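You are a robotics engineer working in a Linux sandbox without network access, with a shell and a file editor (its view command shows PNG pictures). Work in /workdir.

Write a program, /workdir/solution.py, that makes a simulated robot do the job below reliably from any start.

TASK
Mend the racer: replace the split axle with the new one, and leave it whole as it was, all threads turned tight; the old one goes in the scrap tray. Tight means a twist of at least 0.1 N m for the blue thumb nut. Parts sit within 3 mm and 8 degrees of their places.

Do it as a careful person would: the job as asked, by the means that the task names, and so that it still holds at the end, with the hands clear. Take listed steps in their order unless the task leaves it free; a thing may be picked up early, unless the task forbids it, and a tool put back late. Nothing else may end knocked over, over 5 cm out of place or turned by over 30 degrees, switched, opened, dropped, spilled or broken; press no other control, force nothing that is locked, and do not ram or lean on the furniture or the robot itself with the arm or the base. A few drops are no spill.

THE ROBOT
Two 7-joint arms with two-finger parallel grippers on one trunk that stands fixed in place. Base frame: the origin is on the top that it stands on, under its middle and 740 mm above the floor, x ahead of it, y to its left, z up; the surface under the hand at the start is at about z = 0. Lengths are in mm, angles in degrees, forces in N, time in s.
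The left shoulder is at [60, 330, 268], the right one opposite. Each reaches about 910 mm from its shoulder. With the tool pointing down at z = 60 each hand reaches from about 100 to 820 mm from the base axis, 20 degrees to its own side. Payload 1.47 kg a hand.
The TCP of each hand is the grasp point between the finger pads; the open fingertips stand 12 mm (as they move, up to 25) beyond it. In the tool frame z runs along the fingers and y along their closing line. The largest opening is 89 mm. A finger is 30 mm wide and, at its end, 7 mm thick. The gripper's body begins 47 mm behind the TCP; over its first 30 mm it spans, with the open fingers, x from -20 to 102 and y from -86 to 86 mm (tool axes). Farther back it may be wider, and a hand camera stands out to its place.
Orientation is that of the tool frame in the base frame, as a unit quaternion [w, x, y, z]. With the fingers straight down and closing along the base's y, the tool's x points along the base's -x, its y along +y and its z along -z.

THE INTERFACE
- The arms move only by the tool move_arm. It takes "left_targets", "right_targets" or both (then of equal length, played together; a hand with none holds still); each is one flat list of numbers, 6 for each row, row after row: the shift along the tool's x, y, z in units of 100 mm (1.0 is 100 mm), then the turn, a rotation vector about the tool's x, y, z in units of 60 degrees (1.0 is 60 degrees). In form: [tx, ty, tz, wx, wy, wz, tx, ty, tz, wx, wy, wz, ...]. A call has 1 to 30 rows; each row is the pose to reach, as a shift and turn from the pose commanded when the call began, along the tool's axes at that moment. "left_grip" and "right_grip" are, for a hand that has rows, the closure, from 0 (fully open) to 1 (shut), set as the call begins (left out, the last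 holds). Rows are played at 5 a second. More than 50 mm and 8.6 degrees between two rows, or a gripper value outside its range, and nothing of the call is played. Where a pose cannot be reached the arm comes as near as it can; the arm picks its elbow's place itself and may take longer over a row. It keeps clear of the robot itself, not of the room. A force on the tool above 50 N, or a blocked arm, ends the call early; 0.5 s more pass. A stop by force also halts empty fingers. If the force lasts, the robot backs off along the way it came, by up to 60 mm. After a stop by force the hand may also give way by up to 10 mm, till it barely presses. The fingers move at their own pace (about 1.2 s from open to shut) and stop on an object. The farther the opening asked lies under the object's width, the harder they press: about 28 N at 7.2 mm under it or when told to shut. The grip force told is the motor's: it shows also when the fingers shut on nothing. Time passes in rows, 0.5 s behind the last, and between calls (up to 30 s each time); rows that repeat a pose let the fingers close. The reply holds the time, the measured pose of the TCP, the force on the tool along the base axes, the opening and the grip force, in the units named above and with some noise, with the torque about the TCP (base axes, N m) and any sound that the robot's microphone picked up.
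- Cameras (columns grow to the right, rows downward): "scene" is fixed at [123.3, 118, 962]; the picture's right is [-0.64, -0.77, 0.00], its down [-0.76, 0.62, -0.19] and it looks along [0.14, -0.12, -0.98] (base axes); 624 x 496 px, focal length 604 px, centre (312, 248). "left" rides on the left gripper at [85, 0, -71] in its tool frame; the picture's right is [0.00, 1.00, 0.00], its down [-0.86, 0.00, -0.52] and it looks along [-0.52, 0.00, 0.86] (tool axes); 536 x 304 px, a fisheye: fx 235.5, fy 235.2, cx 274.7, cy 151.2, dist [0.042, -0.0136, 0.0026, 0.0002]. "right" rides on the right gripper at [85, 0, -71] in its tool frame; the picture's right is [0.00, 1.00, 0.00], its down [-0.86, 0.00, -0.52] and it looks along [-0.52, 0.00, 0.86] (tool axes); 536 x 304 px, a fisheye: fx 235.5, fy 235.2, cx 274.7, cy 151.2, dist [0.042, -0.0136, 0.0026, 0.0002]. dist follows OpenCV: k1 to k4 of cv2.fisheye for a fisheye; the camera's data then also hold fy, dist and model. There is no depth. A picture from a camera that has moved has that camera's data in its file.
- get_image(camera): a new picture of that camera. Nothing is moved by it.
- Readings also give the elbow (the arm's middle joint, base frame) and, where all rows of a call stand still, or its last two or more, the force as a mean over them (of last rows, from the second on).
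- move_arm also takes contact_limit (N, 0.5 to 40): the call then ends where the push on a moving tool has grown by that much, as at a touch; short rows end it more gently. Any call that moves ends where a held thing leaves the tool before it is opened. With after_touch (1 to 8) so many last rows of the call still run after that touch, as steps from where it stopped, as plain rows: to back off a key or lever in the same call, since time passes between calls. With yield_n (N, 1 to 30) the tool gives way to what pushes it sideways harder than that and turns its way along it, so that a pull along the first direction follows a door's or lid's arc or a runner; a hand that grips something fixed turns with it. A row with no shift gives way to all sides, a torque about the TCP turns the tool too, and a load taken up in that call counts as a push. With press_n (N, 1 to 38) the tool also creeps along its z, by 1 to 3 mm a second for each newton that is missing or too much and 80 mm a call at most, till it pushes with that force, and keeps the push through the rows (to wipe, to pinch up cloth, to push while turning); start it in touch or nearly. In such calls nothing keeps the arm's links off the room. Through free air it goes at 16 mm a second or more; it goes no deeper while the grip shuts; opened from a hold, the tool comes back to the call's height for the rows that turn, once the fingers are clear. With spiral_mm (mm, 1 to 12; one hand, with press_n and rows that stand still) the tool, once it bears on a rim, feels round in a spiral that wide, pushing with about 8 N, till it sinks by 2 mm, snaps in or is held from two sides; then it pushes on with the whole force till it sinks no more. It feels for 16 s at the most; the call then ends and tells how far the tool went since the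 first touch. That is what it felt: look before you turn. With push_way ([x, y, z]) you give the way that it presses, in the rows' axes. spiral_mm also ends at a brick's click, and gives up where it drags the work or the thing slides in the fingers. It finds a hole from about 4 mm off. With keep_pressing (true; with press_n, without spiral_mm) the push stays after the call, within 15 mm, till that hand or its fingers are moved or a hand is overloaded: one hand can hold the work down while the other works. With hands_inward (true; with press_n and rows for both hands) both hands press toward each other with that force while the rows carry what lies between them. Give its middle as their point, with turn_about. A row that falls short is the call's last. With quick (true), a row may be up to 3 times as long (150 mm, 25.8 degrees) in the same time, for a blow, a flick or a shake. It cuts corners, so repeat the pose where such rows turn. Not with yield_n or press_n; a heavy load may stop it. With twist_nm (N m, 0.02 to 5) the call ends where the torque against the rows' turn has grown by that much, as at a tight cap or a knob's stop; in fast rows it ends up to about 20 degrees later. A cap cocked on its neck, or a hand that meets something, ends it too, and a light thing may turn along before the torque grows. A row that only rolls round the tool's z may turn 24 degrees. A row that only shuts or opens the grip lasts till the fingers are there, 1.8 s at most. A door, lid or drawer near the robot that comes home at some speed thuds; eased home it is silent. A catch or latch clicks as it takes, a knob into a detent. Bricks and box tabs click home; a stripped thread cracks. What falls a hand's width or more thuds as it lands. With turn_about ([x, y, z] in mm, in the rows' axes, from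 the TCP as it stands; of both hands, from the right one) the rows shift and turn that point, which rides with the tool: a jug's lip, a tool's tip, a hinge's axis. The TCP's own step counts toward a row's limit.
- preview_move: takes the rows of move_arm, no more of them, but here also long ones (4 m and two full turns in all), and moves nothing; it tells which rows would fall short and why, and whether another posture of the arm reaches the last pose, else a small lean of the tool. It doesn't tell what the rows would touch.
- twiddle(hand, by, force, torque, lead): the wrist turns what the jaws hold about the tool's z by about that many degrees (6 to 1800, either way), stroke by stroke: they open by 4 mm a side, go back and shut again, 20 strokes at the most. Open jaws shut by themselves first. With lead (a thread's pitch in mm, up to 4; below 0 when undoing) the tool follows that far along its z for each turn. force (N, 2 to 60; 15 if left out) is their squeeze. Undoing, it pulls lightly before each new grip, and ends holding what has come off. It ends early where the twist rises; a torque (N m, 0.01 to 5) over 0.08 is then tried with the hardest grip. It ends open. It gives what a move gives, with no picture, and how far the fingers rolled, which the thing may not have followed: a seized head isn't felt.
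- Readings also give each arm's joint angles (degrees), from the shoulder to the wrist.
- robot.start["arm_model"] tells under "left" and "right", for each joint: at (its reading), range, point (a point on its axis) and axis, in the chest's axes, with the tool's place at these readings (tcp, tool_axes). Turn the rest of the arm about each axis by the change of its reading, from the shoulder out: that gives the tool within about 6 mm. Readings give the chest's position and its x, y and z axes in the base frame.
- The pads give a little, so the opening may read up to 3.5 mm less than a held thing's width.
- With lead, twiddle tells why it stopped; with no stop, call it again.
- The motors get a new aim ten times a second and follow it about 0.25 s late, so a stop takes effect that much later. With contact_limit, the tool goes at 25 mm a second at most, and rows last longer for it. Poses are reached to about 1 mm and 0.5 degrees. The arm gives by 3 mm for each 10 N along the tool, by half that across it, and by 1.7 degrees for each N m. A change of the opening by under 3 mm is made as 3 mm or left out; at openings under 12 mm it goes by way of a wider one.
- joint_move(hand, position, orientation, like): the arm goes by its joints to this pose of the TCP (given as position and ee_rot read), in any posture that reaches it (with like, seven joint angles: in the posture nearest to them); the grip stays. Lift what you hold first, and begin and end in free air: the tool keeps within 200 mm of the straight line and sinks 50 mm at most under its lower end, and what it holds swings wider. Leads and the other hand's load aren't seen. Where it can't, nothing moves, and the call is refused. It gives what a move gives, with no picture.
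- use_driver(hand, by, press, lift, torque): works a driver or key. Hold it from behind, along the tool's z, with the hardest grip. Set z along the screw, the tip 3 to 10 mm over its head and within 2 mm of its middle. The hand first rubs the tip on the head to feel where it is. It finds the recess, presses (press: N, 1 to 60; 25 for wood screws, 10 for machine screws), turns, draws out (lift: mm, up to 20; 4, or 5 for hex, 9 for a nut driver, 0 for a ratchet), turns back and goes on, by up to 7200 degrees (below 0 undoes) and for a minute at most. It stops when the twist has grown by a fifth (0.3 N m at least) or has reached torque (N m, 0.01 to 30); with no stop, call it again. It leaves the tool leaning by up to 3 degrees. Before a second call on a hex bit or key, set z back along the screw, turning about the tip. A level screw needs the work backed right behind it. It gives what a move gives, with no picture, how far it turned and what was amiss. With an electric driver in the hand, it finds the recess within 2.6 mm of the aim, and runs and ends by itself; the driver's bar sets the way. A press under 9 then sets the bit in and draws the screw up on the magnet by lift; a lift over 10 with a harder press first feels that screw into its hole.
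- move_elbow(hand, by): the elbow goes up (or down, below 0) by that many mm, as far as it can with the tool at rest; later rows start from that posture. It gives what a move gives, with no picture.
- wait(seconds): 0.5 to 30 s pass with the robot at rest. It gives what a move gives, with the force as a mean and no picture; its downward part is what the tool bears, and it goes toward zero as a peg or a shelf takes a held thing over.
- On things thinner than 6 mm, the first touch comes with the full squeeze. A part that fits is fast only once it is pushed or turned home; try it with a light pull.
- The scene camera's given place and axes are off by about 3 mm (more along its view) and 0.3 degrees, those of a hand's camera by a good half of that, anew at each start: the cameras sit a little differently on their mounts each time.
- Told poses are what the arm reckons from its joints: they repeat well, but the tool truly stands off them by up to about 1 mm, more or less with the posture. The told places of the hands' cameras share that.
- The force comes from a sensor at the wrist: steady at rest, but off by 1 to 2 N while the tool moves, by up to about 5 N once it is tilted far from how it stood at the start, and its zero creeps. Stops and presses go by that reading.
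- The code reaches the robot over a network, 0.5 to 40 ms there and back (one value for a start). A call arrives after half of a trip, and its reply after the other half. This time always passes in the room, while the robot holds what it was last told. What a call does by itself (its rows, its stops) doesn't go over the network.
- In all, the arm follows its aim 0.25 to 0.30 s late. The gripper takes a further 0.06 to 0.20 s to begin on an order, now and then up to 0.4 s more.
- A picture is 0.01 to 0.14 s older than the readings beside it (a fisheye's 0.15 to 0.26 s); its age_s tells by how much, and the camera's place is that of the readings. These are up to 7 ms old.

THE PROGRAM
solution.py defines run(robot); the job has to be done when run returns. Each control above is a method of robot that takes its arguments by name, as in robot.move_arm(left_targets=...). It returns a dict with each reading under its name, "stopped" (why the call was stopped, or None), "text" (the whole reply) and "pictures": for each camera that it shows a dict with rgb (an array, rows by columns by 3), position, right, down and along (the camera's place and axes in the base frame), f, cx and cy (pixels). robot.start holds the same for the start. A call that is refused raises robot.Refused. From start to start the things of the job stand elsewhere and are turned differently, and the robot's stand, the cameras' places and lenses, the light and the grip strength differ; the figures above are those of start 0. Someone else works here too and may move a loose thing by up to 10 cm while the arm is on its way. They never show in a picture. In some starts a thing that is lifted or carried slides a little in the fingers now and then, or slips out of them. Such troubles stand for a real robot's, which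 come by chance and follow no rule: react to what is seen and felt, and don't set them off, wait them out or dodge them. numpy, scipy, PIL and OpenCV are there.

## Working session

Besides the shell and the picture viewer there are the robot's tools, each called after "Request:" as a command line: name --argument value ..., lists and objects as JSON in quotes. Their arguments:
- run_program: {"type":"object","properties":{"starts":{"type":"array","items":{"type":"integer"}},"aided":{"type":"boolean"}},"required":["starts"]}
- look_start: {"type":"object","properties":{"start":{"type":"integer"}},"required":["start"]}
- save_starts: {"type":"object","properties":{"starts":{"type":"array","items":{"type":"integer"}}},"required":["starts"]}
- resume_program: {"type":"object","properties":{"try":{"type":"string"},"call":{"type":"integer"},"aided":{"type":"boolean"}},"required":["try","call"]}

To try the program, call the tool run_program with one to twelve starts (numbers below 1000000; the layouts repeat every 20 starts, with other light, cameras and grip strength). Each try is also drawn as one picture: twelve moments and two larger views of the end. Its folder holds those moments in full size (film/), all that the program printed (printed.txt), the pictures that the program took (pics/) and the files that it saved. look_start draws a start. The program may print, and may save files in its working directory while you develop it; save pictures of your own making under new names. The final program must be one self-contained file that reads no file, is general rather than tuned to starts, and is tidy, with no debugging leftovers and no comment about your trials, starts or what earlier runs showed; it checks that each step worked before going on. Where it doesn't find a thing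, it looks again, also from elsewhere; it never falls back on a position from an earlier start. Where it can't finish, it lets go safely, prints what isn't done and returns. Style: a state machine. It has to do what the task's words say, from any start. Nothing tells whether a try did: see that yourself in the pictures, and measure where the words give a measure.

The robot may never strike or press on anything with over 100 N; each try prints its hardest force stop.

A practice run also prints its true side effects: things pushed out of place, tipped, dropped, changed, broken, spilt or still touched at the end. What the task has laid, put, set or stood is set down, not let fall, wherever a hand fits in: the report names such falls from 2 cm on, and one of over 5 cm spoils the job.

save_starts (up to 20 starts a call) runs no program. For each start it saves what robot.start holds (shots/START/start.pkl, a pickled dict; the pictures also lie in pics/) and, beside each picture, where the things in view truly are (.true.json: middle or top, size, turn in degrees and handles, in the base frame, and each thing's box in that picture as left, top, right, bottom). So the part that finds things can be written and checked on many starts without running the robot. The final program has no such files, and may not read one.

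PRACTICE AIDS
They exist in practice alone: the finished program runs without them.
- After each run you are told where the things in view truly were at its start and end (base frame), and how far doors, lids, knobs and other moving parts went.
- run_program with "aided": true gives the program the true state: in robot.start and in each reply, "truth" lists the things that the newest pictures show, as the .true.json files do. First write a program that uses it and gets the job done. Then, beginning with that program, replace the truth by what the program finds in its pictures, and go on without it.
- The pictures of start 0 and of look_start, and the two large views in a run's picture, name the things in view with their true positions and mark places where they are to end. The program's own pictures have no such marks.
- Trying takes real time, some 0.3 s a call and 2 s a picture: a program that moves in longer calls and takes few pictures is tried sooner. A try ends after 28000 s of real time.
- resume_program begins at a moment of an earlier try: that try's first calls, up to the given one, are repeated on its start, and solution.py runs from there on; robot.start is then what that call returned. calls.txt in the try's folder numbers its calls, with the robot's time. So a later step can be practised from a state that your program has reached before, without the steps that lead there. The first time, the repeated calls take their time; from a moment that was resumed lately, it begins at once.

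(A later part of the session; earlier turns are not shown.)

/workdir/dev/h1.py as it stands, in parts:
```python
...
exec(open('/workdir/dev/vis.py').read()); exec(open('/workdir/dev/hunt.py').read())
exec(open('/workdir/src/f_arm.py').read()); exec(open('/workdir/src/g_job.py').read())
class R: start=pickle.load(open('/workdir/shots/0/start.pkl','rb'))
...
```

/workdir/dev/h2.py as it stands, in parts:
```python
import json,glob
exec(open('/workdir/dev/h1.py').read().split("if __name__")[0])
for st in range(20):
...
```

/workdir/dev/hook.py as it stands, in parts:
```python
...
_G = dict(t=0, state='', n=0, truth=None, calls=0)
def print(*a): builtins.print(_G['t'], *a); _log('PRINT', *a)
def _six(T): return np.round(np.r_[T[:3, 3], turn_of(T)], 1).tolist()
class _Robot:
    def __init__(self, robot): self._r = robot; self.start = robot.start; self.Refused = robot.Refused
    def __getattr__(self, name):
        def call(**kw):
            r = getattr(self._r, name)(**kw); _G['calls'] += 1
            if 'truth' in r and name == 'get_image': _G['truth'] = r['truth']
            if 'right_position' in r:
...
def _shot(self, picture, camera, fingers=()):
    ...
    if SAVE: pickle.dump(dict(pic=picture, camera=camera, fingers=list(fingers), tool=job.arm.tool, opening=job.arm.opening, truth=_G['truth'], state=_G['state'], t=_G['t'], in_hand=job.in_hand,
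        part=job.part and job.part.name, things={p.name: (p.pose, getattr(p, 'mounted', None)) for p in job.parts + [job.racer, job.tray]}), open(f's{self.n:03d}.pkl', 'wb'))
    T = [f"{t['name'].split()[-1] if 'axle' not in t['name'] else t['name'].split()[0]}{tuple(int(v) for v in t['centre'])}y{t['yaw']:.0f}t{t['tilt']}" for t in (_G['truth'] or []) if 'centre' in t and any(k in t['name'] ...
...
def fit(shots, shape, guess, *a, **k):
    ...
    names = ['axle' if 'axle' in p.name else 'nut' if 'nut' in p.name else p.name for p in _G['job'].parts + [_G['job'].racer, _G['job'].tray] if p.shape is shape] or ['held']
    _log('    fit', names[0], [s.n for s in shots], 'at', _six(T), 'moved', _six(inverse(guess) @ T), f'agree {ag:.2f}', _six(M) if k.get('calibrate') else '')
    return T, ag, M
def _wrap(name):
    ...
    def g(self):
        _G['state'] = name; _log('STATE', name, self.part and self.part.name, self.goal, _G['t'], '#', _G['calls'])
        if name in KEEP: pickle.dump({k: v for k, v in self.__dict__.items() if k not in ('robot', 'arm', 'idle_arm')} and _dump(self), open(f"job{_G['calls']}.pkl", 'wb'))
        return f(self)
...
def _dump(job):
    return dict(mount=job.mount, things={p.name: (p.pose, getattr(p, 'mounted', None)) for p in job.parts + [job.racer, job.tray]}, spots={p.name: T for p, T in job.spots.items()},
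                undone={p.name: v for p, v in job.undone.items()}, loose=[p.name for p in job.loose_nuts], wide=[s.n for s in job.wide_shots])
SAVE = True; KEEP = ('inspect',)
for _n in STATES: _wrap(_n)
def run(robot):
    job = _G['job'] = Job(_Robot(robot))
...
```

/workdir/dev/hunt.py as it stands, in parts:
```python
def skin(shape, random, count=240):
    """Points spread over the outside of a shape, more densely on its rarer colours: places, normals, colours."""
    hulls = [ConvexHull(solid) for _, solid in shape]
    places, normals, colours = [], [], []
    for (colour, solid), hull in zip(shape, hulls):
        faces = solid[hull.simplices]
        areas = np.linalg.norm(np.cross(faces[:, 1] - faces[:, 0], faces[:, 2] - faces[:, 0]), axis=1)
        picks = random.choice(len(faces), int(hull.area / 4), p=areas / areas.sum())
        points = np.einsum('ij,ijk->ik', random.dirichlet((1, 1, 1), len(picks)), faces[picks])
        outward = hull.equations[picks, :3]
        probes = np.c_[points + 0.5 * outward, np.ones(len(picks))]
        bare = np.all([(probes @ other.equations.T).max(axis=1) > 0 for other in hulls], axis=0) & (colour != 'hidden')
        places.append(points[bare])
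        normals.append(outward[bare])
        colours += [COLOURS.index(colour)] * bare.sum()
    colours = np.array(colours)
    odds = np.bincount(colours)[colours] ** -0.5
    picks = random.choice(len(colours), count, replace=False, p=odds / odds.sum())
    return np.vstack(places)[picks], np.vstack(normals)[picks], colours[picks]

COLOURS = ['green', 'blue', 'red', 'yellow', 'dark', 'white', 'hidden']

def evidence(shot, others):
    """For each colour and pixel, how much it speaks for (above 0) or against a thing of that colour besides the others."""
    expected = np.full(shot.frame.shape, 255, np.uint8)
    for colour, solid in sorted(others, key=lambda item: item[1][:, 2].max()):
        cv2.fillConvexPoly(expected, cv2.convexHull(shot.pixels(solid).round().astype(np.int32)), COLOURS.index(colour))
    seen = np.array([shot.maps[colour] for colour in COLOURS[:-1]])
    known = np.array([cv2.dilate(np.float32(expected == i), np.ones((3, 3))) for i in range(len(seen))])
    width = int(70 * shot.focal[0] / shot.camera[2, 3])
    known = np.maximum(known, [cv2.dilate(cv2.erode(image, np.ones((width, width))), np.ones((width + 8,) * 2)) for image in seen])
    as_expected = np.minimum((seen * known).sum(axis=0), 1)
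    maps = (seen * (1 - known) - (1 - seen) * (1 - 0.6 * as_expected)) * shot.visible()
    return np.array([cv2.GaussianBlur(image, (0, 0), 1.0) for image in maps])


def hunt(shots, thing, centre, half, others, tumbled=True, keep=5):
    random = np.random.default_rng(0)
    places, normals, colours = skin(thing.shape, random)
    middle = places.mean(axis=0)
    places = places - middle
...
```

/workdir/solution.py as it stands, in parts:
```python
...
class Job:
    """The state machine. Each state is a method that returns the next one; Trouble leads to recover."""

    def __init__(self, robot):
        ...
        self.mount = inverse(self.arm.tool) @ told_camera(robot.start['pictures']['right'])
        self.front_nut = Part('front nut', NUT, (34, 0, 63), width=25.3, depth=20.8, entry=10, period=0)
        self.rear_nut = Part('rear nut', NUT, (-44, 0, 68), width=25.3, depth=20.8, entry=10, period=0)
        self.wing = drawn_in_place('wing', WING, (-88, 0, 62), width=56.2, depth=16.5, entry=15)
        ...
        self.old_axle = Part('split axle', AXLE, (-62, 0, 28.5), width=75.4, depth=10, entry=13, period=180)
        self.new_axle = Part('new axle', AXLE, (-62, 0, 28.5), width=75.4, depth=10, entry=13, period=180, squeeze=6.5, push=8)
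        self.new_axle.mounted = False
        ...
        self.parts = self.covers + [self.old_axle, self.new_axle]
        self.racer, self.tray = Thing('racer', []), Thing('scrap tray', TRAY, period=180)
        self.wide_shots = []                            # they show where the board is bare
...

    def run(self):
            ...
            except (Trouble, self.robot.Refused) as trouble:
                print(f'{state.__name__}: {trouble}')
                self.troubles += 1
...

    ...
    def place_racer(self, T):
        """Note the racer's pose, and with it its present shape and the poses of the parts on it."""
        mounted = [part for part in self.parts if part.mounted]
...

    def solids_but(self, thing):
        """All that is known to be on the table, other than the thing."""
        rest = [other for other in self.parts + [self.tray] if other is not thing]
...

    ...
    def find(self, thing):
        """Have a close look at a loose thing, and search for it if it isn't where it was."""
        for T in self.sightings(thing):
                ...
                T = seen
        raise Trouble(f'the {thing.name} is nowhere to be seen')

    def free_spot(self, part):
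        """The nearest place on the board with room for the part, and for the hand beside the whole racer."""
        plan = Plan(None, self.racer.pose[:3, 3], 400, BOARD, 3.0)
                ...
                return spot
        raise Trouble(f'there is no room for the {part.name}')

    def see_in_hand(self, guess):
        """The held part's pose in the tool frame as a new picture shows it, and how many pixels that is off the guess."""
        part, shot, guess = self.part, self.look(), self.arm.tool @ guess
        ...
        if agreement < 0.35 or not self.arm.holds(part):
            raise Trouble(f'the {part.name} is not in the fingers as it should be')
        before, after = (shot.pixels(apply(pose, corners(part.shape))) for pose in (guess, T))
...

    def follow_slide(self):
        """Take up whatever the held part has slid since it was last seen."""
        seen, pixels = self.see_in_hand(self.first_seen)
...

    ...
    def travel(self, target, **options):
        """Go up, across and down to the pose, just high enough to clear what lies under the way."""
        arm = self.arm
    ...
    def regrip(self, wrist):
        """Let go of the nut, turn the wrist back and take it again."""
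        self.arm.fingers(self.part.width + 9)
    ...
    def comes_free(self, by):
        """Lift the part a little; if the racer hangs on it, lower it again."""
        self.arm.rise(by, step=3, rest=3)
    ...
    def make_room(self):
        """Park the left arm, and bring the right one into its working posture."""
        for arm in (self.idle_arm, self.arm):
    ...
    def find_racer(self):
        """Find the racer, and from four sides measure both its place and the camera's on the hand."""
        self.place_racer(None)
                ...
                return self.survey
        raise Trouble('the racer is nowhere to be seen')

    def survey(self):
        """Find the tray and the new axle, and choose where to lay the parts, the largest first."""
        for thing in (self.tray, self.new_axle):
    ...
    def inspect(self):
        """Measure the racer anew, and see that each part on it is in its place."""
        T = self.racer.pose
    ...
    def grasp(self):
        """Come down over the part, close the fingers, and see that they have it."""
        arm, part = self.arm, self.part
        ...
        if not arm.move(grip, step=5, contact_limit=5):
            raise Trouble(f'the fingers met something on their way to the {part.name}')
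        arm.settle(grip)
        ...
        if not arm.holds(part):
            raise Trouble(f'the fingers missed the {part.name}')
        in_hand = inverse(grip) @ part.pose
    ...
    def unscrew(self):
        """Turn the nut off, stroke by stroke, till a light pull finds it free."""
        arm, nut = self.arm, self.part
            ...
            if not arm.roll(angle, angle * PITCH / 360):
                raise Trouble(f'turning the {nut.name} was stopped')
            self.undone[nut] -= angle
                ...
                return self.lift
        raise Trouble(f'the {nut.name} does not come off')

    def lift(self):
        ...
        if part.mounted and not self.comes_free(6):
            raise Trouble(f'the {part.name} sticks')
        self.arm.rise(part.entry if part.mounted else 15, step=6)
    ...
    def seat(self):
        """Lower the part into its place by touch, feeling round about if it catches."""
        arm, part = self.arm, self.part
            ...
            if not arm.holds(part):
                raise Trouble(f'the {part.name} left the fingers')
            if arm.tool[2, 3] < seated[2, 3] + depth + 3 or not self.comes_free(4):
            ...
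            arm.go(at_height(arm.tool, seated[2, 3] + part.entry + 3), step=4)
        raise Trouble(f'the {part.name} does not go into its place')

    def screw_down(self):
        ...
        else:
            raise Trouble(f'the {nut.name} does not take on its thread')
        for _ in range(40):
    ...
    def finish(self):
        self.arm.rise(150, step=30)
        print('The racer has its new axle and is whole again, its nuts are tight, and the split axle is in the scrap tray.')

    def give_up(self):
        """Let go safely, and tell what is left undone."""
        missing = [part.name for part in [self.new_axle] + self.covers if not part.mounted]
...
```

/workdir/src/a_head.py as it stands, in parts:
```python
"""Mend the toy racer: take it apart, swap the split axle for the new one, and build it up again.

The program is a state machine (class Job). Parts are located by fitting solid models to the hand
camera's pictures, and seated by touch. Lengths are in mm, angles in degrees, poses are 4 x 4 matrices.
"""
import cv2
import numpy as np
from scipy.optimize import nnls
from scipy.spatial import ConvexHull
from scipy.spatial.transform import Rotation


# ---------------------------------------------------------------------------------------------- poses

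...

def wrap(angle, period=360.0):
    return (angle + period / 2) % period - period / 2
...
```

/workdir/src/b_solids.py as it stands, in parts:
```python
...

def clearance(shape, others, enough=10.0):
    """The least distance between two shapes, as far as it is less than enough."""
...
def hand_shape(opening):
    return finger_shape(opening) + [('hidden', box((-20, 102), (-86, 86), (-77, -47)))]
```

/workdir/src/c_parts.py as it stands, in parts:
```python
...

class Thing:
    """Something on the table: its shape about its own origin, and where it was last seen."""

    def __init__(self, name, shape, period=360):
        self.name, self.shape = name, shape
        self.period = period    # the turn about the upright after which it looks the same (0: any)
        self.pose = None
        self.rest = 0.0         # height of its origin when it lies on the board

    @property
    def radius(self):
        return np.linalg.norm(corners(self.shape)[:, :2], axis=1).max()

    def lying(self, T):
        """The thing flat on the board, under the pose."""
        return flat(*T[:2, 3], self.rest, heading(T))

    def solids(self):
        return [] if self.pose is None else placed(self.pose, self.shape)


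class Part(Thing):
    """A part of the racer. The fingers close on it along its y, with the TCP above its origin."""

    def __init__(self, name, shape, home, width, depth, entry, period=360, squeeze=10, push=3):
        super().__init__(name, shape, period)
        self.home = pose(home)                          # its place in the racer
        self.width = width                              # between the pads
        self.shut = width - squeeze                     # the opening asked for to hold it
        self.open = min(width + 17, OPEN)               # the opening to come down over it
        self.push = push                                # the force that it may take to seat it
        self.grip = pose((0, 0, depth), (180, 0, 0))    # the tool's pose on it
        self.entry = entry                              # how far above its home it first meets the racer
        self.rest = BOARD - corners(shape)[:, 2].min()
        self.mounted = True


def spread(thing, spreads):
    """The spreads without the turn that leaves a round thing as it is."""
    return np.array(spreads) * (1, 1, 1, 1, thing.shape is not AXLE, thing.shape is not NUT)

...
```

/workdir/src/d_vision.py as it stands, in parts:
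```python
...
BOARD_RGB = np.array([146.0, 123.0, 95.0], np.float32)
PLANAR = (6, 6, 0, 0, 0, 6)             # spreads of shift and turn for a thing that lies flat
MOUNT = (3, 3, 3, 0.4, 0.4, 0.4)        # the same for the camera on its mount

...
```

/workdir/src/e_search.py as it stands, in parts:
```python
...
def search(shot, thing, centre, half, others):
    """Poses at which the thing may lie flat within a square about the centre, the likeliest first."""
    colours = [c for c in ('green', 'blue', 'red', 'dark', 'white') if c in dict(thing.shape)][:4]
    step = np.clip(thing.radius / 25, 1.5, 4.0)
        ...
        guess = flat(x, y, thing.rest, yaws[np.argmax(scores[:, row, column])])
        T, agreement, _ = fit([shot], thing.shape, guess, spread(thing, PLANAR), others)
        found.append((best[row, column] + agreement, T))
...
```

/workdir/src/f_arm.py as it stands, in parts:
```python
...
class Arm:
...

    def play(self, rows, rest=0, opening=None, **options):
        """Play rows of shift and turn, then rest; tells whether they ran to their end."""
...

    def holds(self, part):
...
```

```bash
cd /workdir && cp -r src src_014 && python - <<'E'
import sys; sys.path.insert(0,'/workdir/dev')
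from sub import sub
sub('/workdir/src/a_head.py',[("def wrap(angle",'''def spun(T, axis, direction):
    """The pose turned about its own y (axis 1) or z (2) till the next axis points most nearly along the direction."""
    local = np.roll(direction @ T[:3, :3], -axis)
    return T @ pose(turn=np.eye(3)[axis] * np.degrees(np.arctan2(local[2], local[1])))


def wrap(angle'''),
("from scipy.spatial.transform import Rotation\n","from scipy.spatial.transform import Rotation\n\nUP = np.array([0.0, 0.0, 1.0])\n"),
("import cv2\n","from collections import Counter\n\nimport cv2\n")])
sub('/workdir/src/b_solids.py',[("def clearance(",'''def middle(shape):
    return (corners(shape).min(0) + corners(shape).max(0)) / 2


def rise_over(shape, others):
    """How far a shape must rise to pass well over the others."""
    own, other = (np.array([(solid.min(0), solid.max(0)) for _, solid in solids]) for solids in (shape, others))
    low, high = own[:, None, 0], own[:, None, 1]
    above = np.all((low < other[:, 1] + 15)[..., :2] & (high > other[:, 0] - 15)[..., :2], axis=2)
    return np.max(other[:, 1, 2] + 10 - low[..., 2], where=above, initial=-np.inf)


def clearance('''),
("""    return finger_shape(opening) + [('hidden', box((-20, 102), (-86, 86), (-77, -47)))]
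""","""    return finger_shape(opening) + [('hidden', box((-20, 102), (-86, 86), (-77, -47))),
                                    ('hidden', box((-50, 110), (-70, 70), (-170, -77))),
                                    ('hidden', box((-70, 70), (-70, 70), (-300, -170)))]
""")])
s=open('/workdir/src/c_parts.py').read()
s=s[:s.index('class Thing:')]+'''class Thing:
    """Something on the table: its shape about its own origin, and where it was last seen."""

    def __init__(self, name, shape, period=360, axis=None):
        self.name, self.shape = name, shape
        self.period = period    # the turn about the upright after which it looks the same (0: any)
        self.axis = axis        # the one of its axes about which it is round
        self.rest = 0.0         # height of its origin when it lies on the board
        self.pose = None

    @property
    def radius(self):
        return np.linalg.norm(corners(self.shape)[:, :2], axis=1).max()

    def solids(self):
        return [] if self.pose is None else placed(self.pose, self.shape)

    def lying(self, T):
        """The thing flat on the board, under the pose."""
        return flat(*T[:2, 3], self.rest, heading(T))

    def spread(self, spreads):
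        """The spreads of shift and turn, without the turn that leaves a round thing as it is."""
        return np.array(spreads) * [1, 1, 1, *(axis != self.axis for axis in range(3))]

    def is_near(self, A, B, distance, angle):
        """Whether the thing lies much the same at two poses."""
        shift, turn = gap(A, B)
        if self.axis is not None:
            turn = np.degrees(np.arccos(min(abs(A[:3, self.axis] @ B[:3, self.axis]), 1)))
        return shift < distance and turn < angle


class Hold:
    """A way to hold a part: the fingers close along the frame's y, and the TCP stands at a depth over its origin."""

    def __init__(self, width, depth, shift=(0, 0, 0), turn=(0, 0, 0), squeeze=10):
        self.width = width                              # between the pads
        self.open = min(width + 17, OPEN)               # the opening to come down with
        self.shut = width - squeeze                     # the opening asked for to hold it
        self.frame = pose(shift, turn)
        self.tool = pose((0, 0, depth), (180, 0, 0))


class Part(Thing):
    """A part of the racer. The first of its holds is the one by which it is taken out and put in."""

    def __init__(self, name, shape, home, holds, entry, push=3, **symmetry):
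        super().__init__(name, shape, **symmetry)
        self.home = pose(home)      # its pose in the racer
        self.holds = holds
        self.entry = entry          # how far above its home it first meets the racer
        self.push = push            # the force that it may take to seat it
        self.rest = BOARD - corners(shape)[:, 2].min()
        self.place = 'racer'        # or 'board' or 'tray' where it was set down; None in the hand or astray


def make_nut(name, home):
    holds = [Hold(25.3, 20.8, turn=(0, 0, yaw)) for yaw in range(0, 180, 30)]
    return Part(name, NUT, home, holds, entry=10, period=0, axis=2)


def make_axle(name, squeeze):
    holds = [Hold(75.4, 10, squeeze=squeeze)] + [Hold(35.6, 17, (0, y, 0), (0, 0, 90)) for y in (-29, 29)]
    return Part(name, AXLE, (-62, 0, 28.5), holds, entry=13, push=8, period=180, axis=1)


def make_body():
    holds = [Hold(53.8, 16), Hold(18, 20, (35, 0, 1), (90, 0, 0))]
    return Part('body', placed(pose((5, 0, -46)), BODY), (-5, 0, 46), holds, entry=32)


def make_wing():
    holds = [Hold(56.2, 16.5)] + [Hold(15.8, 17, (0, y, 0), (90, 0, 0)) for y in (-26, 26)]
    return Part('wing', placed(pose((88, 0, -62)), WING), (-88, 0, 62), holds, entry=15)


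'''
open('/workdir/src/c_parts.py','w').write(s)
sub('/workdir/src/d_vision.py',[("MOUNT = (","TUMBLED = (6, 6, 6, 8, 8, 8)            # the same for one that lies anyhow\nMOUNT = ("),("# the same for the camera on its mount","# and for the camera on its mount")])
sub('/workdir/src/e_search.py',[("spread(thing, PLANAR)","thing.spread(PLANAR)")])
s=open('/workdir/src/e_search.py').read().rstrip()+'''


def skin(shape, random, count=240):
    """Points spread over the outside of a shape, more densely on its rarer colours: places, normals and colours."""
    hulls = [ConvexHull(solid) for _, solid in shape]
    places, normals, colours = [], [], []
    for (colour, solid), hull in zip(shape, hulls):
        faces = solid[hull.simplices]
        areas = np.linalg.norm(np.cross(faces[:, 1] - faces[:, 0], faces[:, 2] - faces[:, 0]), axis=1)
        picks = random.choice(len(faces), int(hull.area / 4), p=areas / areas.sum())
        points = np.einsum('ij,ijk->ik', random.dirichlet((1, 1, 1), len(picks)), faces[picks])
        outward = hull.equations[picks, :3]
        probes = np.c_[points + 0.5 * outward, np.ones(len(picks))]
        bare = np.all([(probes @ other.equations.T).max(axis=1) > 0 for other in hulls], axis=0)
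        places.append(points[bare])
        normals.append(outward[bare])
        colours += [COLOURS.index(colour)] * bare.sum()
    odds = np.bincount(colours)[colours] ** -0.6
    picks = random.choice(len(colours), count, replace=False, p=odds / odds.sum())
    return np.vstack(places)[picks], np.vstack(normals)[picks], np.array(colours)[picks]


class Evidence:
    """For each colour and pixel of a shot, how much it speaks for or against a thing of that colour besides the others."""

    def __init__(self, shot, others):
        self.shot = shot
        labels = np.full(shot.frame.shape, 255, np.uint8)
        for colour, solid in sorted(others, key=lambda item: item[1][:, 2].max()):
            cv2.fillConvexPoly(labels, cv2.convexHull(shot.pixels(solid).round().astype(np.int32)), COLOURS.index(colour))
        visible = shot.visible()
        seen = np.array([shot.maps[colour] for colour in COLOURS[:-1]])
        known = np.array([cv2.dilate(np.float32(labels == i), np.ones((3, 3))) for i in range(len(seen))])
        window = (int(100 * shot.focal[0] / shot.camera[2, 3]),) * 2
        bare_table = cv2.blur(shot.maps['white'] * visible, window) > 0.45 * cv2.blur(visible, window)
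        known[COLOURS.index('white'), bare_table] = 1
        as_expected = np.minimum((seen * known).sum(axis=0), 1)
        maps = (seen * (1 - known) - (1 - seen) * (1 - 0.6 * as_expected)) * visible
        self.maps = np.array([cv2.GaussianBlur(image, (0, 0), 1.0) for image in maps])

    def at(self, points, colours):
        columns, rows = np.moveaxis(self.shot.pixels(points).round().astype(int), -1, 0)
        return self.maps[colours, rows.clip(0, self.maps.shape[1] - 1), columns.clip(0, self.maps.shape[2] - 1)]


def hunt(shots, part, centre, half, others):
    """The pose of a part that lies anyhow in a square about the centre, and the share of its outline that agrees.

    Random poses on the patches of its main colour are bred toward a match with the shots; the best ones are fitted.
    """
    random = np.random.default_rng(0)
    places, normals, colours = skin(part.shape, random)
    places = places - middle(part.shape)
    views = [Evidence(shot, others) for shot in shots]

    def rate(turns, shifts):
        matrices = turns.as_matrix()
        points = places @ matrices.transpose(0, 2, 1) + shifts[:, None]
        scores = 0.03 * np.minimum(points[..., 2].min(axis=1), 0)
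        for view in views:
            sight = np.einsum('kij,ki->kj', matrices, view.shot.camera[:3, 3] - shifts)
            facing = np.maximum(sight @ normals.T, 0) / np.linalg.norm(sight, axis=1, keepdims=True)
            scores += 4 * np.mean(facing * view.at(points, colours), axis=1) / len(views)
        return scores

    count, brood, main = 6000, 24, colours.min()
    grid = np.mgrid[-half:half:3, -half:half:3, 6:110:5].reshape(3, -1).T + (*centre[:2], 0)
    odds = np.mean([np.maximum(view.at(grid, main), 0) for view in views], axis=0) ** 6 + 1e-9
    level = Rotation.from_euler('xz', random.integers(0, (4, 360), (count, 2)) * (90, 1), degrees=True)
    turns = Rotation.from_rotvec(random.normal(size=(count, 3)) * random.choice((0, 0.3, 1), (count, 1))) * level
    shifts = grid[random.choice(len(grid), count, p=odds / odds.sum())] - turns.apply(random.choice(places[colours == main], count))
    scores = rate(turns, shifts)
    arms = 2 * np.sqrt(places.var(axis=0).sum() - places.var(axis=0))
    for size, reach in zip(np.linspace(90, 24, 12).astype(int), np.geomspace(8, 1.5, 12)):
        parents = np.argsort(-scores)[:size].repeat(brood)
        steps = random.normal(0, reach, (len(parents), 6)) * random.integers(0, 2, (len(parents), 6))
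        steps[::brood] = 0
        turns, shifts = turns[parents] * Rotation.from_rotvec(steps[:, 3:] / arms), shifts[parents] + steps[:, :3]
        scores = rate(turns, shifts)
        best = np.arange(size) * brood + scores.reshape(size, brood).argmax(axis=1)
        turns, shifts, scores = turns[best], shifts[best], scores[best]

    guesses, found = [], []
    for i in np.argsort(-scores):
        for flip in (0, 180):
            T = pose(shifts[i], turns[i].as_rotvec(degrees=True)) @ pose(turn=(flip, 0, 0)) @ pose(-middle(part.shape))
            if len(guesses) < 6 and not any(part.is_near(T, other, 8, 20) for other in guesses):
                guesses.append(T)
                T, agreement, _ = fit(shots, part.shape, T, part.spread(TUMBLED), others, reaches=(8, 5, 3, 3, 2))
                score = rate(Rotation.from_matrix([T[:3, :3]]), apply(T, [middle(part.shape)]))[0]
                found.append((score + agreement, T, agreement * (score > 0)))
    return max(found, key=lambda item: item[0])[1:]


'''
open('/workdir/src/e_search.py','w').write(s)
sub('/workdir/src/d_vision.py',[("PLANAR = (","COLOURS = ['green', 'blue', 'red', 'dark', 'white', 'yellow', 'hidden']     # the most telling first\nPLANAR = (")])
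sub('/workdir/src/e_search.py',[("for c in ('green', 'blue', 'red', 'dark', 'white') if","for c in COLOURS[:5] if")])
s=open('/workdir/src/f_arm.py').read()
i=s.index("    def play("); j=s.index("    def go(")
s=s[:i]+'''    def targets(self, rows):
        return {self.side + '_targets': (np.array(rows, float) / (100, 100, 100, 60, 60, 60)).ravel().tolist()}

    def play(self, rows, rest=0, opening=None, **options):
        """Play rows of shift and turn, then rest; tells whether they ran to their end."""
        if opening is not None:
            options[self.side + '_grip'] = float(np.clip(1 - opening / OPEN, 0, 1))
        reply = self.robot.move_arm(**self.targets(rows + rows[-1:] * rest), **options)
        self.read(reply)
        return not reply['stopped']

    def swing_to(self, target):
        """By how much the arm swings about its shoulder on the way to the pose."""
        now, then = (complex(*(T[:2, 3] - self.shoulder)) for T in (self.tool, target))
        return np.angle(then / now, deg=True)

    def wrist_at(self, target):
        """The last joint's angle at the pose."""
        way = inverse(self.tool) @ target
        roll = np.degrees(np.arctan2(way[1, 0] - way[0, 1], way[0, 0] + way[1, 1]))
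        return wrap(self.joints[6] + roll + self.swing_to(target))

    def cramp(self, target):
        """How much too near the shoulder the pose brings the wrist."""
        return max(0.0, 205 - np.linalg.norm(apply(target, (0, 0, -247)) - (*self.shoulder, 268)))

    def path(self, target, step, turn=8.0):
        """Poses in the tool's frame that lead straight to the target, rolling the way the wrist has room for."""
        roll = self.wrist_at(target) - self.joints[6] - self.swing_to(target)
        way = inverse(self.tool) @ target
        lean = turn_of(way @ pose(turn=(0, 0, -roll)))
        count = int(max(np.linalg.norm(way[:3, 3]) / step, np.hypot(roll, np.linalg.norm(lean)) / turn)) + 1
        return [pose(way[:3, 3] * s, lean * s) @ pose(turn=(0, 0, roll * s)) for s in np.linspace(0, 1, count + 1)]

    def reaches(self, target):
        rows = [(*T[:3, 3], *turn_of(T)) for T in self.path(target, 100, 30)[1:]]
        verdict = self.robot.preview_move(**self.targets(rows)).get(self.side + ' hand would fall short') or ''
        return str(len(rows)) not in verdict.split('(')[0].replace(',', ' ').split()

    def move(self, target, step=30.0, rest=0, **options):
        """Go straight to the pose; tells whether nothing stopped it."""
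        path = self.path(target, step)
        for first in range(0, len(path) - 1, 21):
            legs = [inverse(path[first]) @ T for T in path[first + 1:first + 22]]
            if not self.play([(*T[:3, 3], *turn_of(T)) for T in legs], rest * (first + 22 >= len(path)), **options):
                return False
        return True

'''+s[j:]
s=s.replace('''    def holds(self, part):
        return self.grip_force > 4 and -5.5 < self.opening - part.width < 3''','''    def has(self, hold):
        """Whether the fingers press on something as wide as the hold."""
        return self.grip_force > 4 and -5.5 < self.opening - hold.width < 3''')
open('/workdir/src/f_arm.py','w').write(s)
E
cat > src/g_job.py <<'E'
# ------------------------------------------------------------------------------------------------ the job

HOVER = 115.0       # TCP height for a close look
ALOFT = 210.0       # for a look round a place
LOOKOUT = 300.0     # for a wide look
WRIST = 135.0       # a stroke turns the last joint between minus and plus this
THREAD = 7.0        # how far above its home a nut leaves the thread
TIGHT = 0.15        # N m, well over the twist asked for
ATTEMPTS = 10       # at each move of a part
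IN_HAND = (1, 0.3, 3, 0.3, 4, 0.3)      # spreads of a held part's slide; the pads leave it three ways to go
ON_RACER = (2, 2, 4, 2, 2, 2)           # spreads of a part about its home
ODDMENTS = [('hidden', box((-1000, 1000), (-1000, 1000), (0, 36)))]     # what may lie about unseen
PECKS = [(0, 0)] + [(r * np.cos(a), r * np.sin(a)) for r, n in ((1.4, 6), (2.8, 10)) for a in np.arange(n) * 2 * np.pi / n]


def righting(in_hand, share=1.0):
    """The way down in the tool frame that sets a held part most nearly upright, as far as the hand can lean."""
    x, y, z = -in_hand[:3, 2]
    pitch = np.clip(np.arctan2(-x, z), *np.radians((-25, 85))) * share * min(np.hypot(x, z) / 0.5, 1)
    roll = np.clip(np.arcsin(np.clip(y, -1, 1)), *np.radians((-40, 40))) * share
    return np.array([-np.sin(pitch) * np.cos(roll), np.sin(roll), np.cos(pitch) * np.cos(roll)])


class Job:
    """The state machine. Each state is a method that returns the next one; Trouble leads to recover."""

    def __init__(self, robot):
        self.robot = robot
        self.arm, self.idle_arm = Arm(robot, 'right'), Arm(robot, 'left')
        self.mount = inverse(self.arm.tool) @ told_camera(robot.start['pictures']['right'])
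        self.nuts = [make_nut('front nut', (34, 0, 63)), make_nut('rear nut', (-44, 0, 68))]
        self.covers = self.nuts + [make_wing(), make_body()]        # in the order in which they come off
        self.old_axle, self.new_axle = make_axle('split axle', squeeze=10), make_axle('new axle', squeeze=6.5)
        self.new_axle.place = 'board'
        self.parts = self.covers + [self.old_axle, self.new_axle]
        self.racer, self.tray = Thing('racer', []), Thing('scrap tray', TRAY, period=180)
        self.wide_shots = []            # they show where the board is bare
        self.spots = {}                 # where the parts are laid aside
        self.loose_nuts = set()
        self.part = self.goal = None    # the move at hand: to 'board', 'tray' or 'racer'
        self.hold = None                # how the part is held
        self.in_hand = None             # its pose in the tool frame
        self.first_seen = None          # that pose as last fitted to a picture, with the fit's bias
        self.unloaded = 0.0             # the force reading with nothing hanging on the hand
        self.failed_grips = []
        self.attempts = Counter()
        self.troubles = 0               # since the last move was chosen

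    def run(self):
        state = self.make_room
        while state:
            try:
                state = state()
            except (Trouble, self.robot.Refused) as trouble:
                print(f'{state.__name__}: {trouble}')
                self.troubles += 1
                state = None if state == self.give_up else self.recover if self.troubles < 5 else self.give_up

    # ---- what is where

    def place_racer(self, T):
        """Note the racer's pose, and with it its present shape and the poses of the parts on it."""
        mounted = [part for part in self.parts if part.place == 'racer']
        self.racer.shape = CHASSIS + [solid for part in mounted for solid in placed(part.home, part.shape)]
        self.racer.pose = T
        for part in mounted:
            part.pose = None if T is None else T @ part.home

    def solids_but(self, thing):
        """All that is known to be on the table, other than the thing."""
        held = self.part if self.in_hand is not None else None
        rest = [part for part in self.parts if part not in (thing, held) and (thing, part.place) != (self.racer, 'racer')]
        solids = [solid for other in rest for solid in other.solids()] + ([] if thing is self.tray else self.tray.solids())
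        return solids if thing is self.racer or self.racer.pose is None else solids + placed(self.racer.pose, CHASSIS)

    def load(self):
        """The held part's solids in the tool frame."""
        return [] if self.in_hand is None else [('hidden', solid) for _, solid in placed(self.in_hand, self.part.shape)]

    def is_home(self, part):
        """Whether the part sits in its place; a nut may stand anywhere on its stud."""
        home = self.racer.pose @ part.home
        if part in self.nuts:
            home = shifted(home, (0, 0, np.clip(part.pose[2, 3] - home[2, 3], 0, THREAD)))
        return part.is_near(part.pose, home, 2.5, 10 if part in self.nuts else 4)

    def height_on_stud(self, nut):
        return nut.pose[2, 3] - nut.home[2, 3]

    def free_spot(self, part):
        """The nearest place on the board with room for the part, and for the hand beside the whole racer."""
        plan = Plan(None, self.racer.pose[:3, 3], 400, BOARD, 3.0)
        bare = np.zeros((plan.size, plan.size), np.uint8)
        for plan.shot in self.wide_shots:
            bare[plan.view([plan.shot.maps['board'] * plan.shot.visible()])[..., 0] > 0.5] = 1
        bare = cv2.morphologyEx(bare, cv2.MORPH_CLOSE, np.ones((2, 2), np.uint8))
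        taken = self.solids_but(part)
        for cover in self.covers:
            taken += placed(self.racer.pose @ cover.home, cover.shape)
            if cover is not part and cover in self.spots and self.old_axle.place == 'racer':
                taken += placed(self.spots[cover], cover.shape)
        room = cv2.distanceTransform(plan.cover(bare, taken, 0), cv2.DIST_L2, 5) * plan.step
        footprint = plan.cover(np.zeros_like(bare), placed(part.lying(self.racer.pose), part.shape), 1)
        margin = int(part.radius / plan.step) + 1
        window = slice(plan.size // 2 - margin, plan.size // 2 + margin + 1)
        room = cv2.erode(room, footprint[window, window])[::2, ::2]
        places = plan.place(*np.indices(bare.shape))[::2, ::2][room > 15]
        costs = np.linalg.norm(places - part.pose[:3, 3], axis=1) - 20 * np.minimum(room[room > 15], 32)
        hand = placed(part.holds[0].tool, hand_shape(part.holds[0].open))
        for x, y, _ in places[np.argsort(costs)]:
            spot = flat(x, y, part.rest, heading(self.racer.pose))
            if np.linalg.norm(spot[:2, 3] - self.arm.shoulder) > 230 and clearance(placed(spot, hand), taken) > 3:
                return spot
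        raise Trouble(f'there is no room for the {part.name}')

    # ---- seeing

    def look(self, *in_the_way):
        picture = self.robot.get_image(camera='right')['pictures']['right']
        return Shot(picture, self.arm.tool @ self.mount, placed(self.arm.tool, [*finger_shape(self.arm.opening), *in_the_way]))

    def look_from(self, view):
        """Take a picture from the pose, or from as near to it as the arm and the things on the table allow."""
        view = shifted(view, UP * max(0, rise_over(placed(view, hand_shape(OPEN) + self.load()), self.solids_but(None) + ODDMENTS)))
        outward = np.r_[view[:2, 3] - self.arm.shoulder, 0]
        while self.arm.cramp(view):
            view = shifted(view, 5 * outward / np.linalg.norm(outward))
        self.travel(view, rest=2, opening=OPEN if self.in_hand is None else None)
        return self.look(*self.load())

    def look_at_scene(self):
        picture = self.robot.get_image(camera='scene')['pictures']['scene']
        return Shot(picture, told_camera(picture))

    def sightings(self, thing):
        """Poses at which the thing may be: where it last was, then what wide looks from several places turn up."""
        def likely(shot, centre, half):
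            return [T for score, T in search(shot, thing, centre, half, self.solids_but(thing)) if score > sure]

        if thing.pose is not None:
            yield thing.pose
        for sure in (1.15, 0.8):
            yield from likely(self.look_at_scene(), (350, 0), 450)
            for y in (-200, -400, 0, 200):
                shot = self.look_from(upright(330, y, LOOKOUT, 180))
                yield from likely(shot, (300, y), 200)
                yield from likely(self.look_at_scene(), (350, 0), 450)

    def glance(self, thing, T):
        """Measure a thing that lies flat near the pose from right above; tells whether it is there."""
        for _ in range(3):
            view = self.best_grip(thing, T)[0] if thing in self.parts else upright(*T[:3, 3], 180)
            shot = self.look_from(upright(*T[:2, 3], HOVER, heading(view)))
            seen, agreement, _ = fit([shot], thing.shape, T, thing.spread(PLANAR), self.solids_but(thing))
            if agreement < (0.7 if thing in self.parts else 0.5):
                return False
            if apart(seen, T) < 8:
                thing.pose = seen
                return True
            T = seen
        return False

    def locate(self, part, T):
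        """Measure a part that lies anyhow from three sides, first from high up; tells whether it is near the pose."""
        for height, half, least in ((ALOFT, 140, 0.35), (HOVER, 30 + part.radius / 2, 0.5)):
            centre = apply(T, middle(part.shape))
            view = upright(*centre[:2], height, 0)
            side = np.sign(self.arm.joints[6])
            rolls = [side * wrist - self.arm.wrist_at(view) for wrist in (110, 0, -110)]
            shots = [self.look_from(view @ flat(0, 0, 0, roll)) for roll in rolls]
            T, agreement = hunt(shots, part, centre, half, self.solids_but(part))
            if agreement < least:
                return False
            part.pose = T
        if part.axis is not None:
            part.pose = spun(T @ pose(turn=(180 * (T[2, 2] < 0), 0, 0)), part.axis, UP)
        return True

    def find(self, thing):
        """Have a close look at a loose thing, and search for it if it isn't where it was."""
        last = thing.pose
        if thing is self.tray:
            found = any(self.glance(thing, T) for T in self.sightings(thing))
        elif thing.place and last is not None and self.glance(thing, last):
            return
        else:
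            found = any(self.locate(thing, T) for T in self.sightings(thing))
            if found and self.is_home(thing):
                thing.place = 'racer'
            elif last is None or not thing.is_near(thing.pose, last, 15, 8):
                thing.place = None
        if not found:
            raise Trouble(f'the {thing.name} is nowhere to be seen')

    def see_in_hand(self, guess):
        """The held part's pose in the tool frame as a new picture shows it, and how many pixels that is off the guess."""
        part, shot, guess = self.part, self.look(), self.arm.tool @ guess
        squashed = placed(np.diag([1, min(self.arm.opening / self.hold.width, 1), 1, 1]), part.shape)
        fits = [fit([shot], squashed, guess, part.spread(IN_HAND), self.solids_but(part), reaches=reaches)
                for reaches in ((4, 3, 2), (14, 8, 5, 3, 2))]
        T, agreement, _ = fits[int(fits[1][1] > fits[0][1] + 0.03)]
        if agreement < 0.35 or not self.arm.has(self.hold):
            raise Trouble(f'the {part.name} is not in the fingers as it should be')
        before, after = (shot.pixels(apply(guessed, corners(part.shape))) for guessed in (guess, T))
        return inverse(self.arm.tool) @ T, np.linalg.norm(after - before, axis=1).mean()

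    def follow_slide(self):
        """Take up whatever the held part has slid since it was last seen."""
        seen, pixels = self.see_in_hand(self.first_seen)
        if pixels > 1.3:
            self.in_hand = self.in_hand @ inverse(self.first_seen) @ seen
            self.first_seen = seen

    # ---- choosing how to take and to lay a part

    def easiest(self, options, others):
        """Of the options (cost, tool's pose, hold, ...), the best once lean, reach and room for the hand are counted."""
        def strain(tool):
            misses = sum(distance < 10 and angle < 12 for distance, angle in (gap(tool, T) for T in self.failed_grips))
            return 180 - tilt(tool) + 2 * self.arm.cramp(tool) + 0.1 * max(abs(self.arm.wrist_at(tool) + 30), 90) + 15 * misses

        best, least = None, np.inf
        for cost, tool, hold, *rest in sorted(((cost + strain(tool), tool, *rest) for cost, tool, *rest in options), key=lambda o: o[0]):
            if cost < least:
                room = clearance(placed(tool, hand_shape(hold.open)), others, 4.0)
                cost += 5 * (4 - room) + 100 * (room < 0.1)
            if cost < least and not self.arm.reaches(tool):
                cost += 200
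            if cost < least:
                best, least = (tool, hold, *rest), cost
        return best

    def best_grip(self, part, T):
        """The tool's pose, the hold and the part's pose in the tool frame, to take a loose part that lies at T."""
        ground = min(corners(placed(T, part.shape))[:, 2].min(), BOARD) + 1
        options = []
        for hold in part.holds:
            hand = corners(hand_shape(hold.width))
            for swing in np.arange(-180, 180, 7.5):
                for side in (0, 180):
                    tool = T @ hold.frame @ pose(turn=(0, swing, 0)) @ flat(0, 0, 0, side) @ hold.tool
                    if tilt(tool) < 125:
                        continue
                    too_low = max(0, ground - apply(tool, hand)[:, 2].min())
                    tool = shifted(tool, UP * too_low)
                    in_hand = inverse(tool) @ T
                    if part.axis == 1:
                        in_hand = spun(in_hand, 1, -UP)
                    down = righting(in_hand)
                    askew = np.degrees(np.arccos(np.clip(-down @ in_hand[:3, 2], -1, 1)))
                    cost = 0.6 * np.degrees(np.arccos(down[2])) + 2 * askew + too_low ** 2 + 20 * (hold.width != part.holds[0].width)
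                    options.append((cost, tool, hold, in_hand))
        return self.easiest(options, self.solids_but(part) + placed(T, part.shape))

    def best_lay(self, spot):
        """The tool's pose that sets the held part on the spot, flat or else so that it tips over into lying flat."""
        part, options = self.part, []
        points, centre = corners(part.shape), pose(middle(part.shape))
        hand = corners(hand_shape(self.hold.width))
        floor = apply(spot, points)[:, 2].min()
        for yaw in range(0, 360, 180 if part.period else 30):
            T = spot @ centre @ flat(0, 0, 0, yaw) @ inverse(centre)
            tool = T @ inverse(self.in_hand)
            for share in (1, 0.85, 0.7, 0.55):
                tip = pose(turn=Rotation.align_vectors([-UP], [tool[:3, :3] @ righting(self.in_hand, share)])[0].as_rotvec(degrees=True))
                pivot = pose(min(apply(T, points), key=lambda point: tip[2, :3] @ point))
                tipped = pivot @ tip @ inverse(pivot) @ tool
                too_high = max(0, floor - apply(tipped, hand)[:, 2].min())
                cost = 2 * tilt(tip) + 3 * too_high + 10 * (yaw > 0 and part.period == 360)
                options.append((cost, shifted(tipped, UP * (too_high + floor - pivot[2, 3])), self.hold, T))
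        tool, _, T = self.easiest(options, self.solids_but(part))
        return tool, T

    def is_held_true(self):
        """Whether the part can be put into the racer as it is held."""
        return self.hold.width == self.part.holds[0].width and tilt(self.in_hand) > (177 if self.part in self.nuts else 170)

    # ---- moving

    def travel(self, target, **options):
        """Go up, across and down to the pose, just high enough to clear what lies under the way."""
        arm = self.arm
        load, others = hand_shape(arm.opening) + self.load(), self.solids_but(None) + ODDMENTS
        way = [at_height(arm.tool @ T, 0) for T in arm.path(target, 20, 15)]
        level = max(target[2, 3], *(rise_over(placed(T, load), others) for T in way))
        step = 30 if self.in_hand is None else 15
        if arm.tool[2, 3] < level - 2:
            arm.go(at_height(arm.tool, level), step=step)
        if target[2, 3] < level - 2:
            arm.go(at_height(target, level), step=step)
        arm.go(target, step=step, **options)

    def comes_free(self, by):
        """Lift the part a little; if the racer hangs on it, lower it again."""
        self.arm.rise(by, step=3, rest=3)
        if self.arm.force[2] > self.unloaded - 1.8:
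            return True
        self.arm.rise(-by, step=3)
        return False

    def turn_nut(self, angle, **options):
        """Turn the held nut clockwise, following its thread; tells whether nothing stopped that."""
        arm, nut = self.arm, self.part
        before = arm.joints[6]
        done = arm.roll(angle, angle * PITCH / 360, **options)
        height = self.height_on_stud(nut) - (arm.joints[6] - before) * PITCH / 360
        nut.pose = at_height(nut.pose, nut.home[2, 3] + np.clip(height, 0, THREAD))
        return done

    def regrip(self, wrist):
        """Let go of the nut, turn the wrist back and take it again."""
        arm, nut = self.arm, self.part
        arm.fingers(self.hold.width + 9)
        arm.roll(wrist - arm.joints[6], arm.tool[2, 3] - (nut.pose @ self.hold.tool)[2, 3], rest=1)
        self.unloaded = arm.force[2]
        arm.fingers(self.hold.shut)
        self.in_hand = inverse(self.hold.tool)
        if not arm.has(self.hold):
            raise Trouble(f'the {nut.name} is no longer between the fingers')

    def tighten(self):
        """Turn the nut on in small steps; tells whether it got tight, or still runs free."""
        twists = []
        while len(twists) < 8 or max(twists[-8:]) > 0.05:
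            if len(twists) > 40:
                raise Trouble(f'the {self.part.name} does not get tight')
            if self.arm.joints[6] > WRIST + 15:
                self.regrip(0)
            self.turn_nut(4, rest=2)
            twists.append(self.arm.twist)
            if sum(twist >= TIGHT for twist in twists) == 2 or twists[-1] > 1.4 * TIGHT:
                return True
        return False

    def let_go(self):
        """Open the fingers and draw the hand back along them."""
        arm = self.arm
        self.part.pose = arm.tool @ self.in_hand
        self.in_hand = None
        arm.fingers(min(self.hold.width + 11, OPEN))
        arm.go(arm.tool @ pose((0, 0, -30 - (180 - tilt(arm.tool)))), step=15)

    def set_down(self, spot, place):
        """Bring the held part to the spot and lower it till it bears there; then let go."""
        arm, part = self.arm, self.part
        tool, spot = self.best_lay(spot)
        self.travel(shifted(tool, UP * 25))
        clear = arm.move(shifted(tool, UP * 7), step=4, contact_limit=4)
        touched = not clear or not arm.move(shifted(tool, UP * -12), step=1, contact_limit=3)
        if not arm.has(self.hold) or not touched or arm.tool[2, 3] > tool[2, 3] + 15:
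            raise Trouble(f'the {part.name} did not come to rest where it should')
        self.let_go()
        if part.is_near(part.pose, spot, 20, 10):
            part.pose, part.place = at_height(part.lying(part.pose), spot[2, 3]), place
        else:
            part.pose = spot
            arm.go(at_height(arm.tool, ALOFT))

    # ---- states

    def make_room(self):
        """Park the left arm, and bring the right one into its working posture."""
        for arm in (self.idle_arm, self.arm):
            arm.go(at_height(arm.tool, max(arm.tool[2, 3], 360)), opening=OPEN)
        self.idle_arm.move(upright(300, 480, 360, 180))
        self.arm.repose(upright(350, -330, 380, 180), POSTURE)
        return self.find_racer

    def find_racer(self):
        """Find the racer, and from four sides measure both its place and the camera's on the hand."""
        self.place_racer(None)
        for T in self.sightings(self.racer):
            shot = self.look_from(upright(*apply(T, (0, -40, 0))[:2], 220, heading(T) + 90))
            T, agreement, _ = fit([shot], self.racer.shape, T, others=self.solids_but(self.racer))
            if agreement < 0.5:
                continue
            self.place_racer(T)
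            views = ((-5, 90), (-25, 0), (-5, -90), (15, -160))
            shots = [self.look_from(T @ upright(x, 0, HOVER, yaw)) for x, yaw in views] + [shot]
            T, agreement, change = fit(shots, self.racer.shape, T, others=self.solids_but(self.racer), calibrate=True)
            if agreement > 0.5:
                self.mount = self.mount @ change
                self.place_racer(T)
                self.wide_shots += shots
                return self.inspect if self.part else self.survey
            self.place_racer(None)
        raise Trouble('the racer is nowhere to be seen')

    def survey(self):
        """Find the tray and the new axle, and choose where to lay the parts, the largest first."""
        for thing in (self.tray, self.new_axle):
            found = search(self.wide_shots[-1], thing, self.racer.pose[:3, 3], 350, self.solids_but(thing))
            if found and found[0][0] > 1.4:
                thing.pose = found[0][1]
            else:
                self.find(thing)
        self.wide_shots.append(self.look_at_scene())
        for part in reversed(self.covers):
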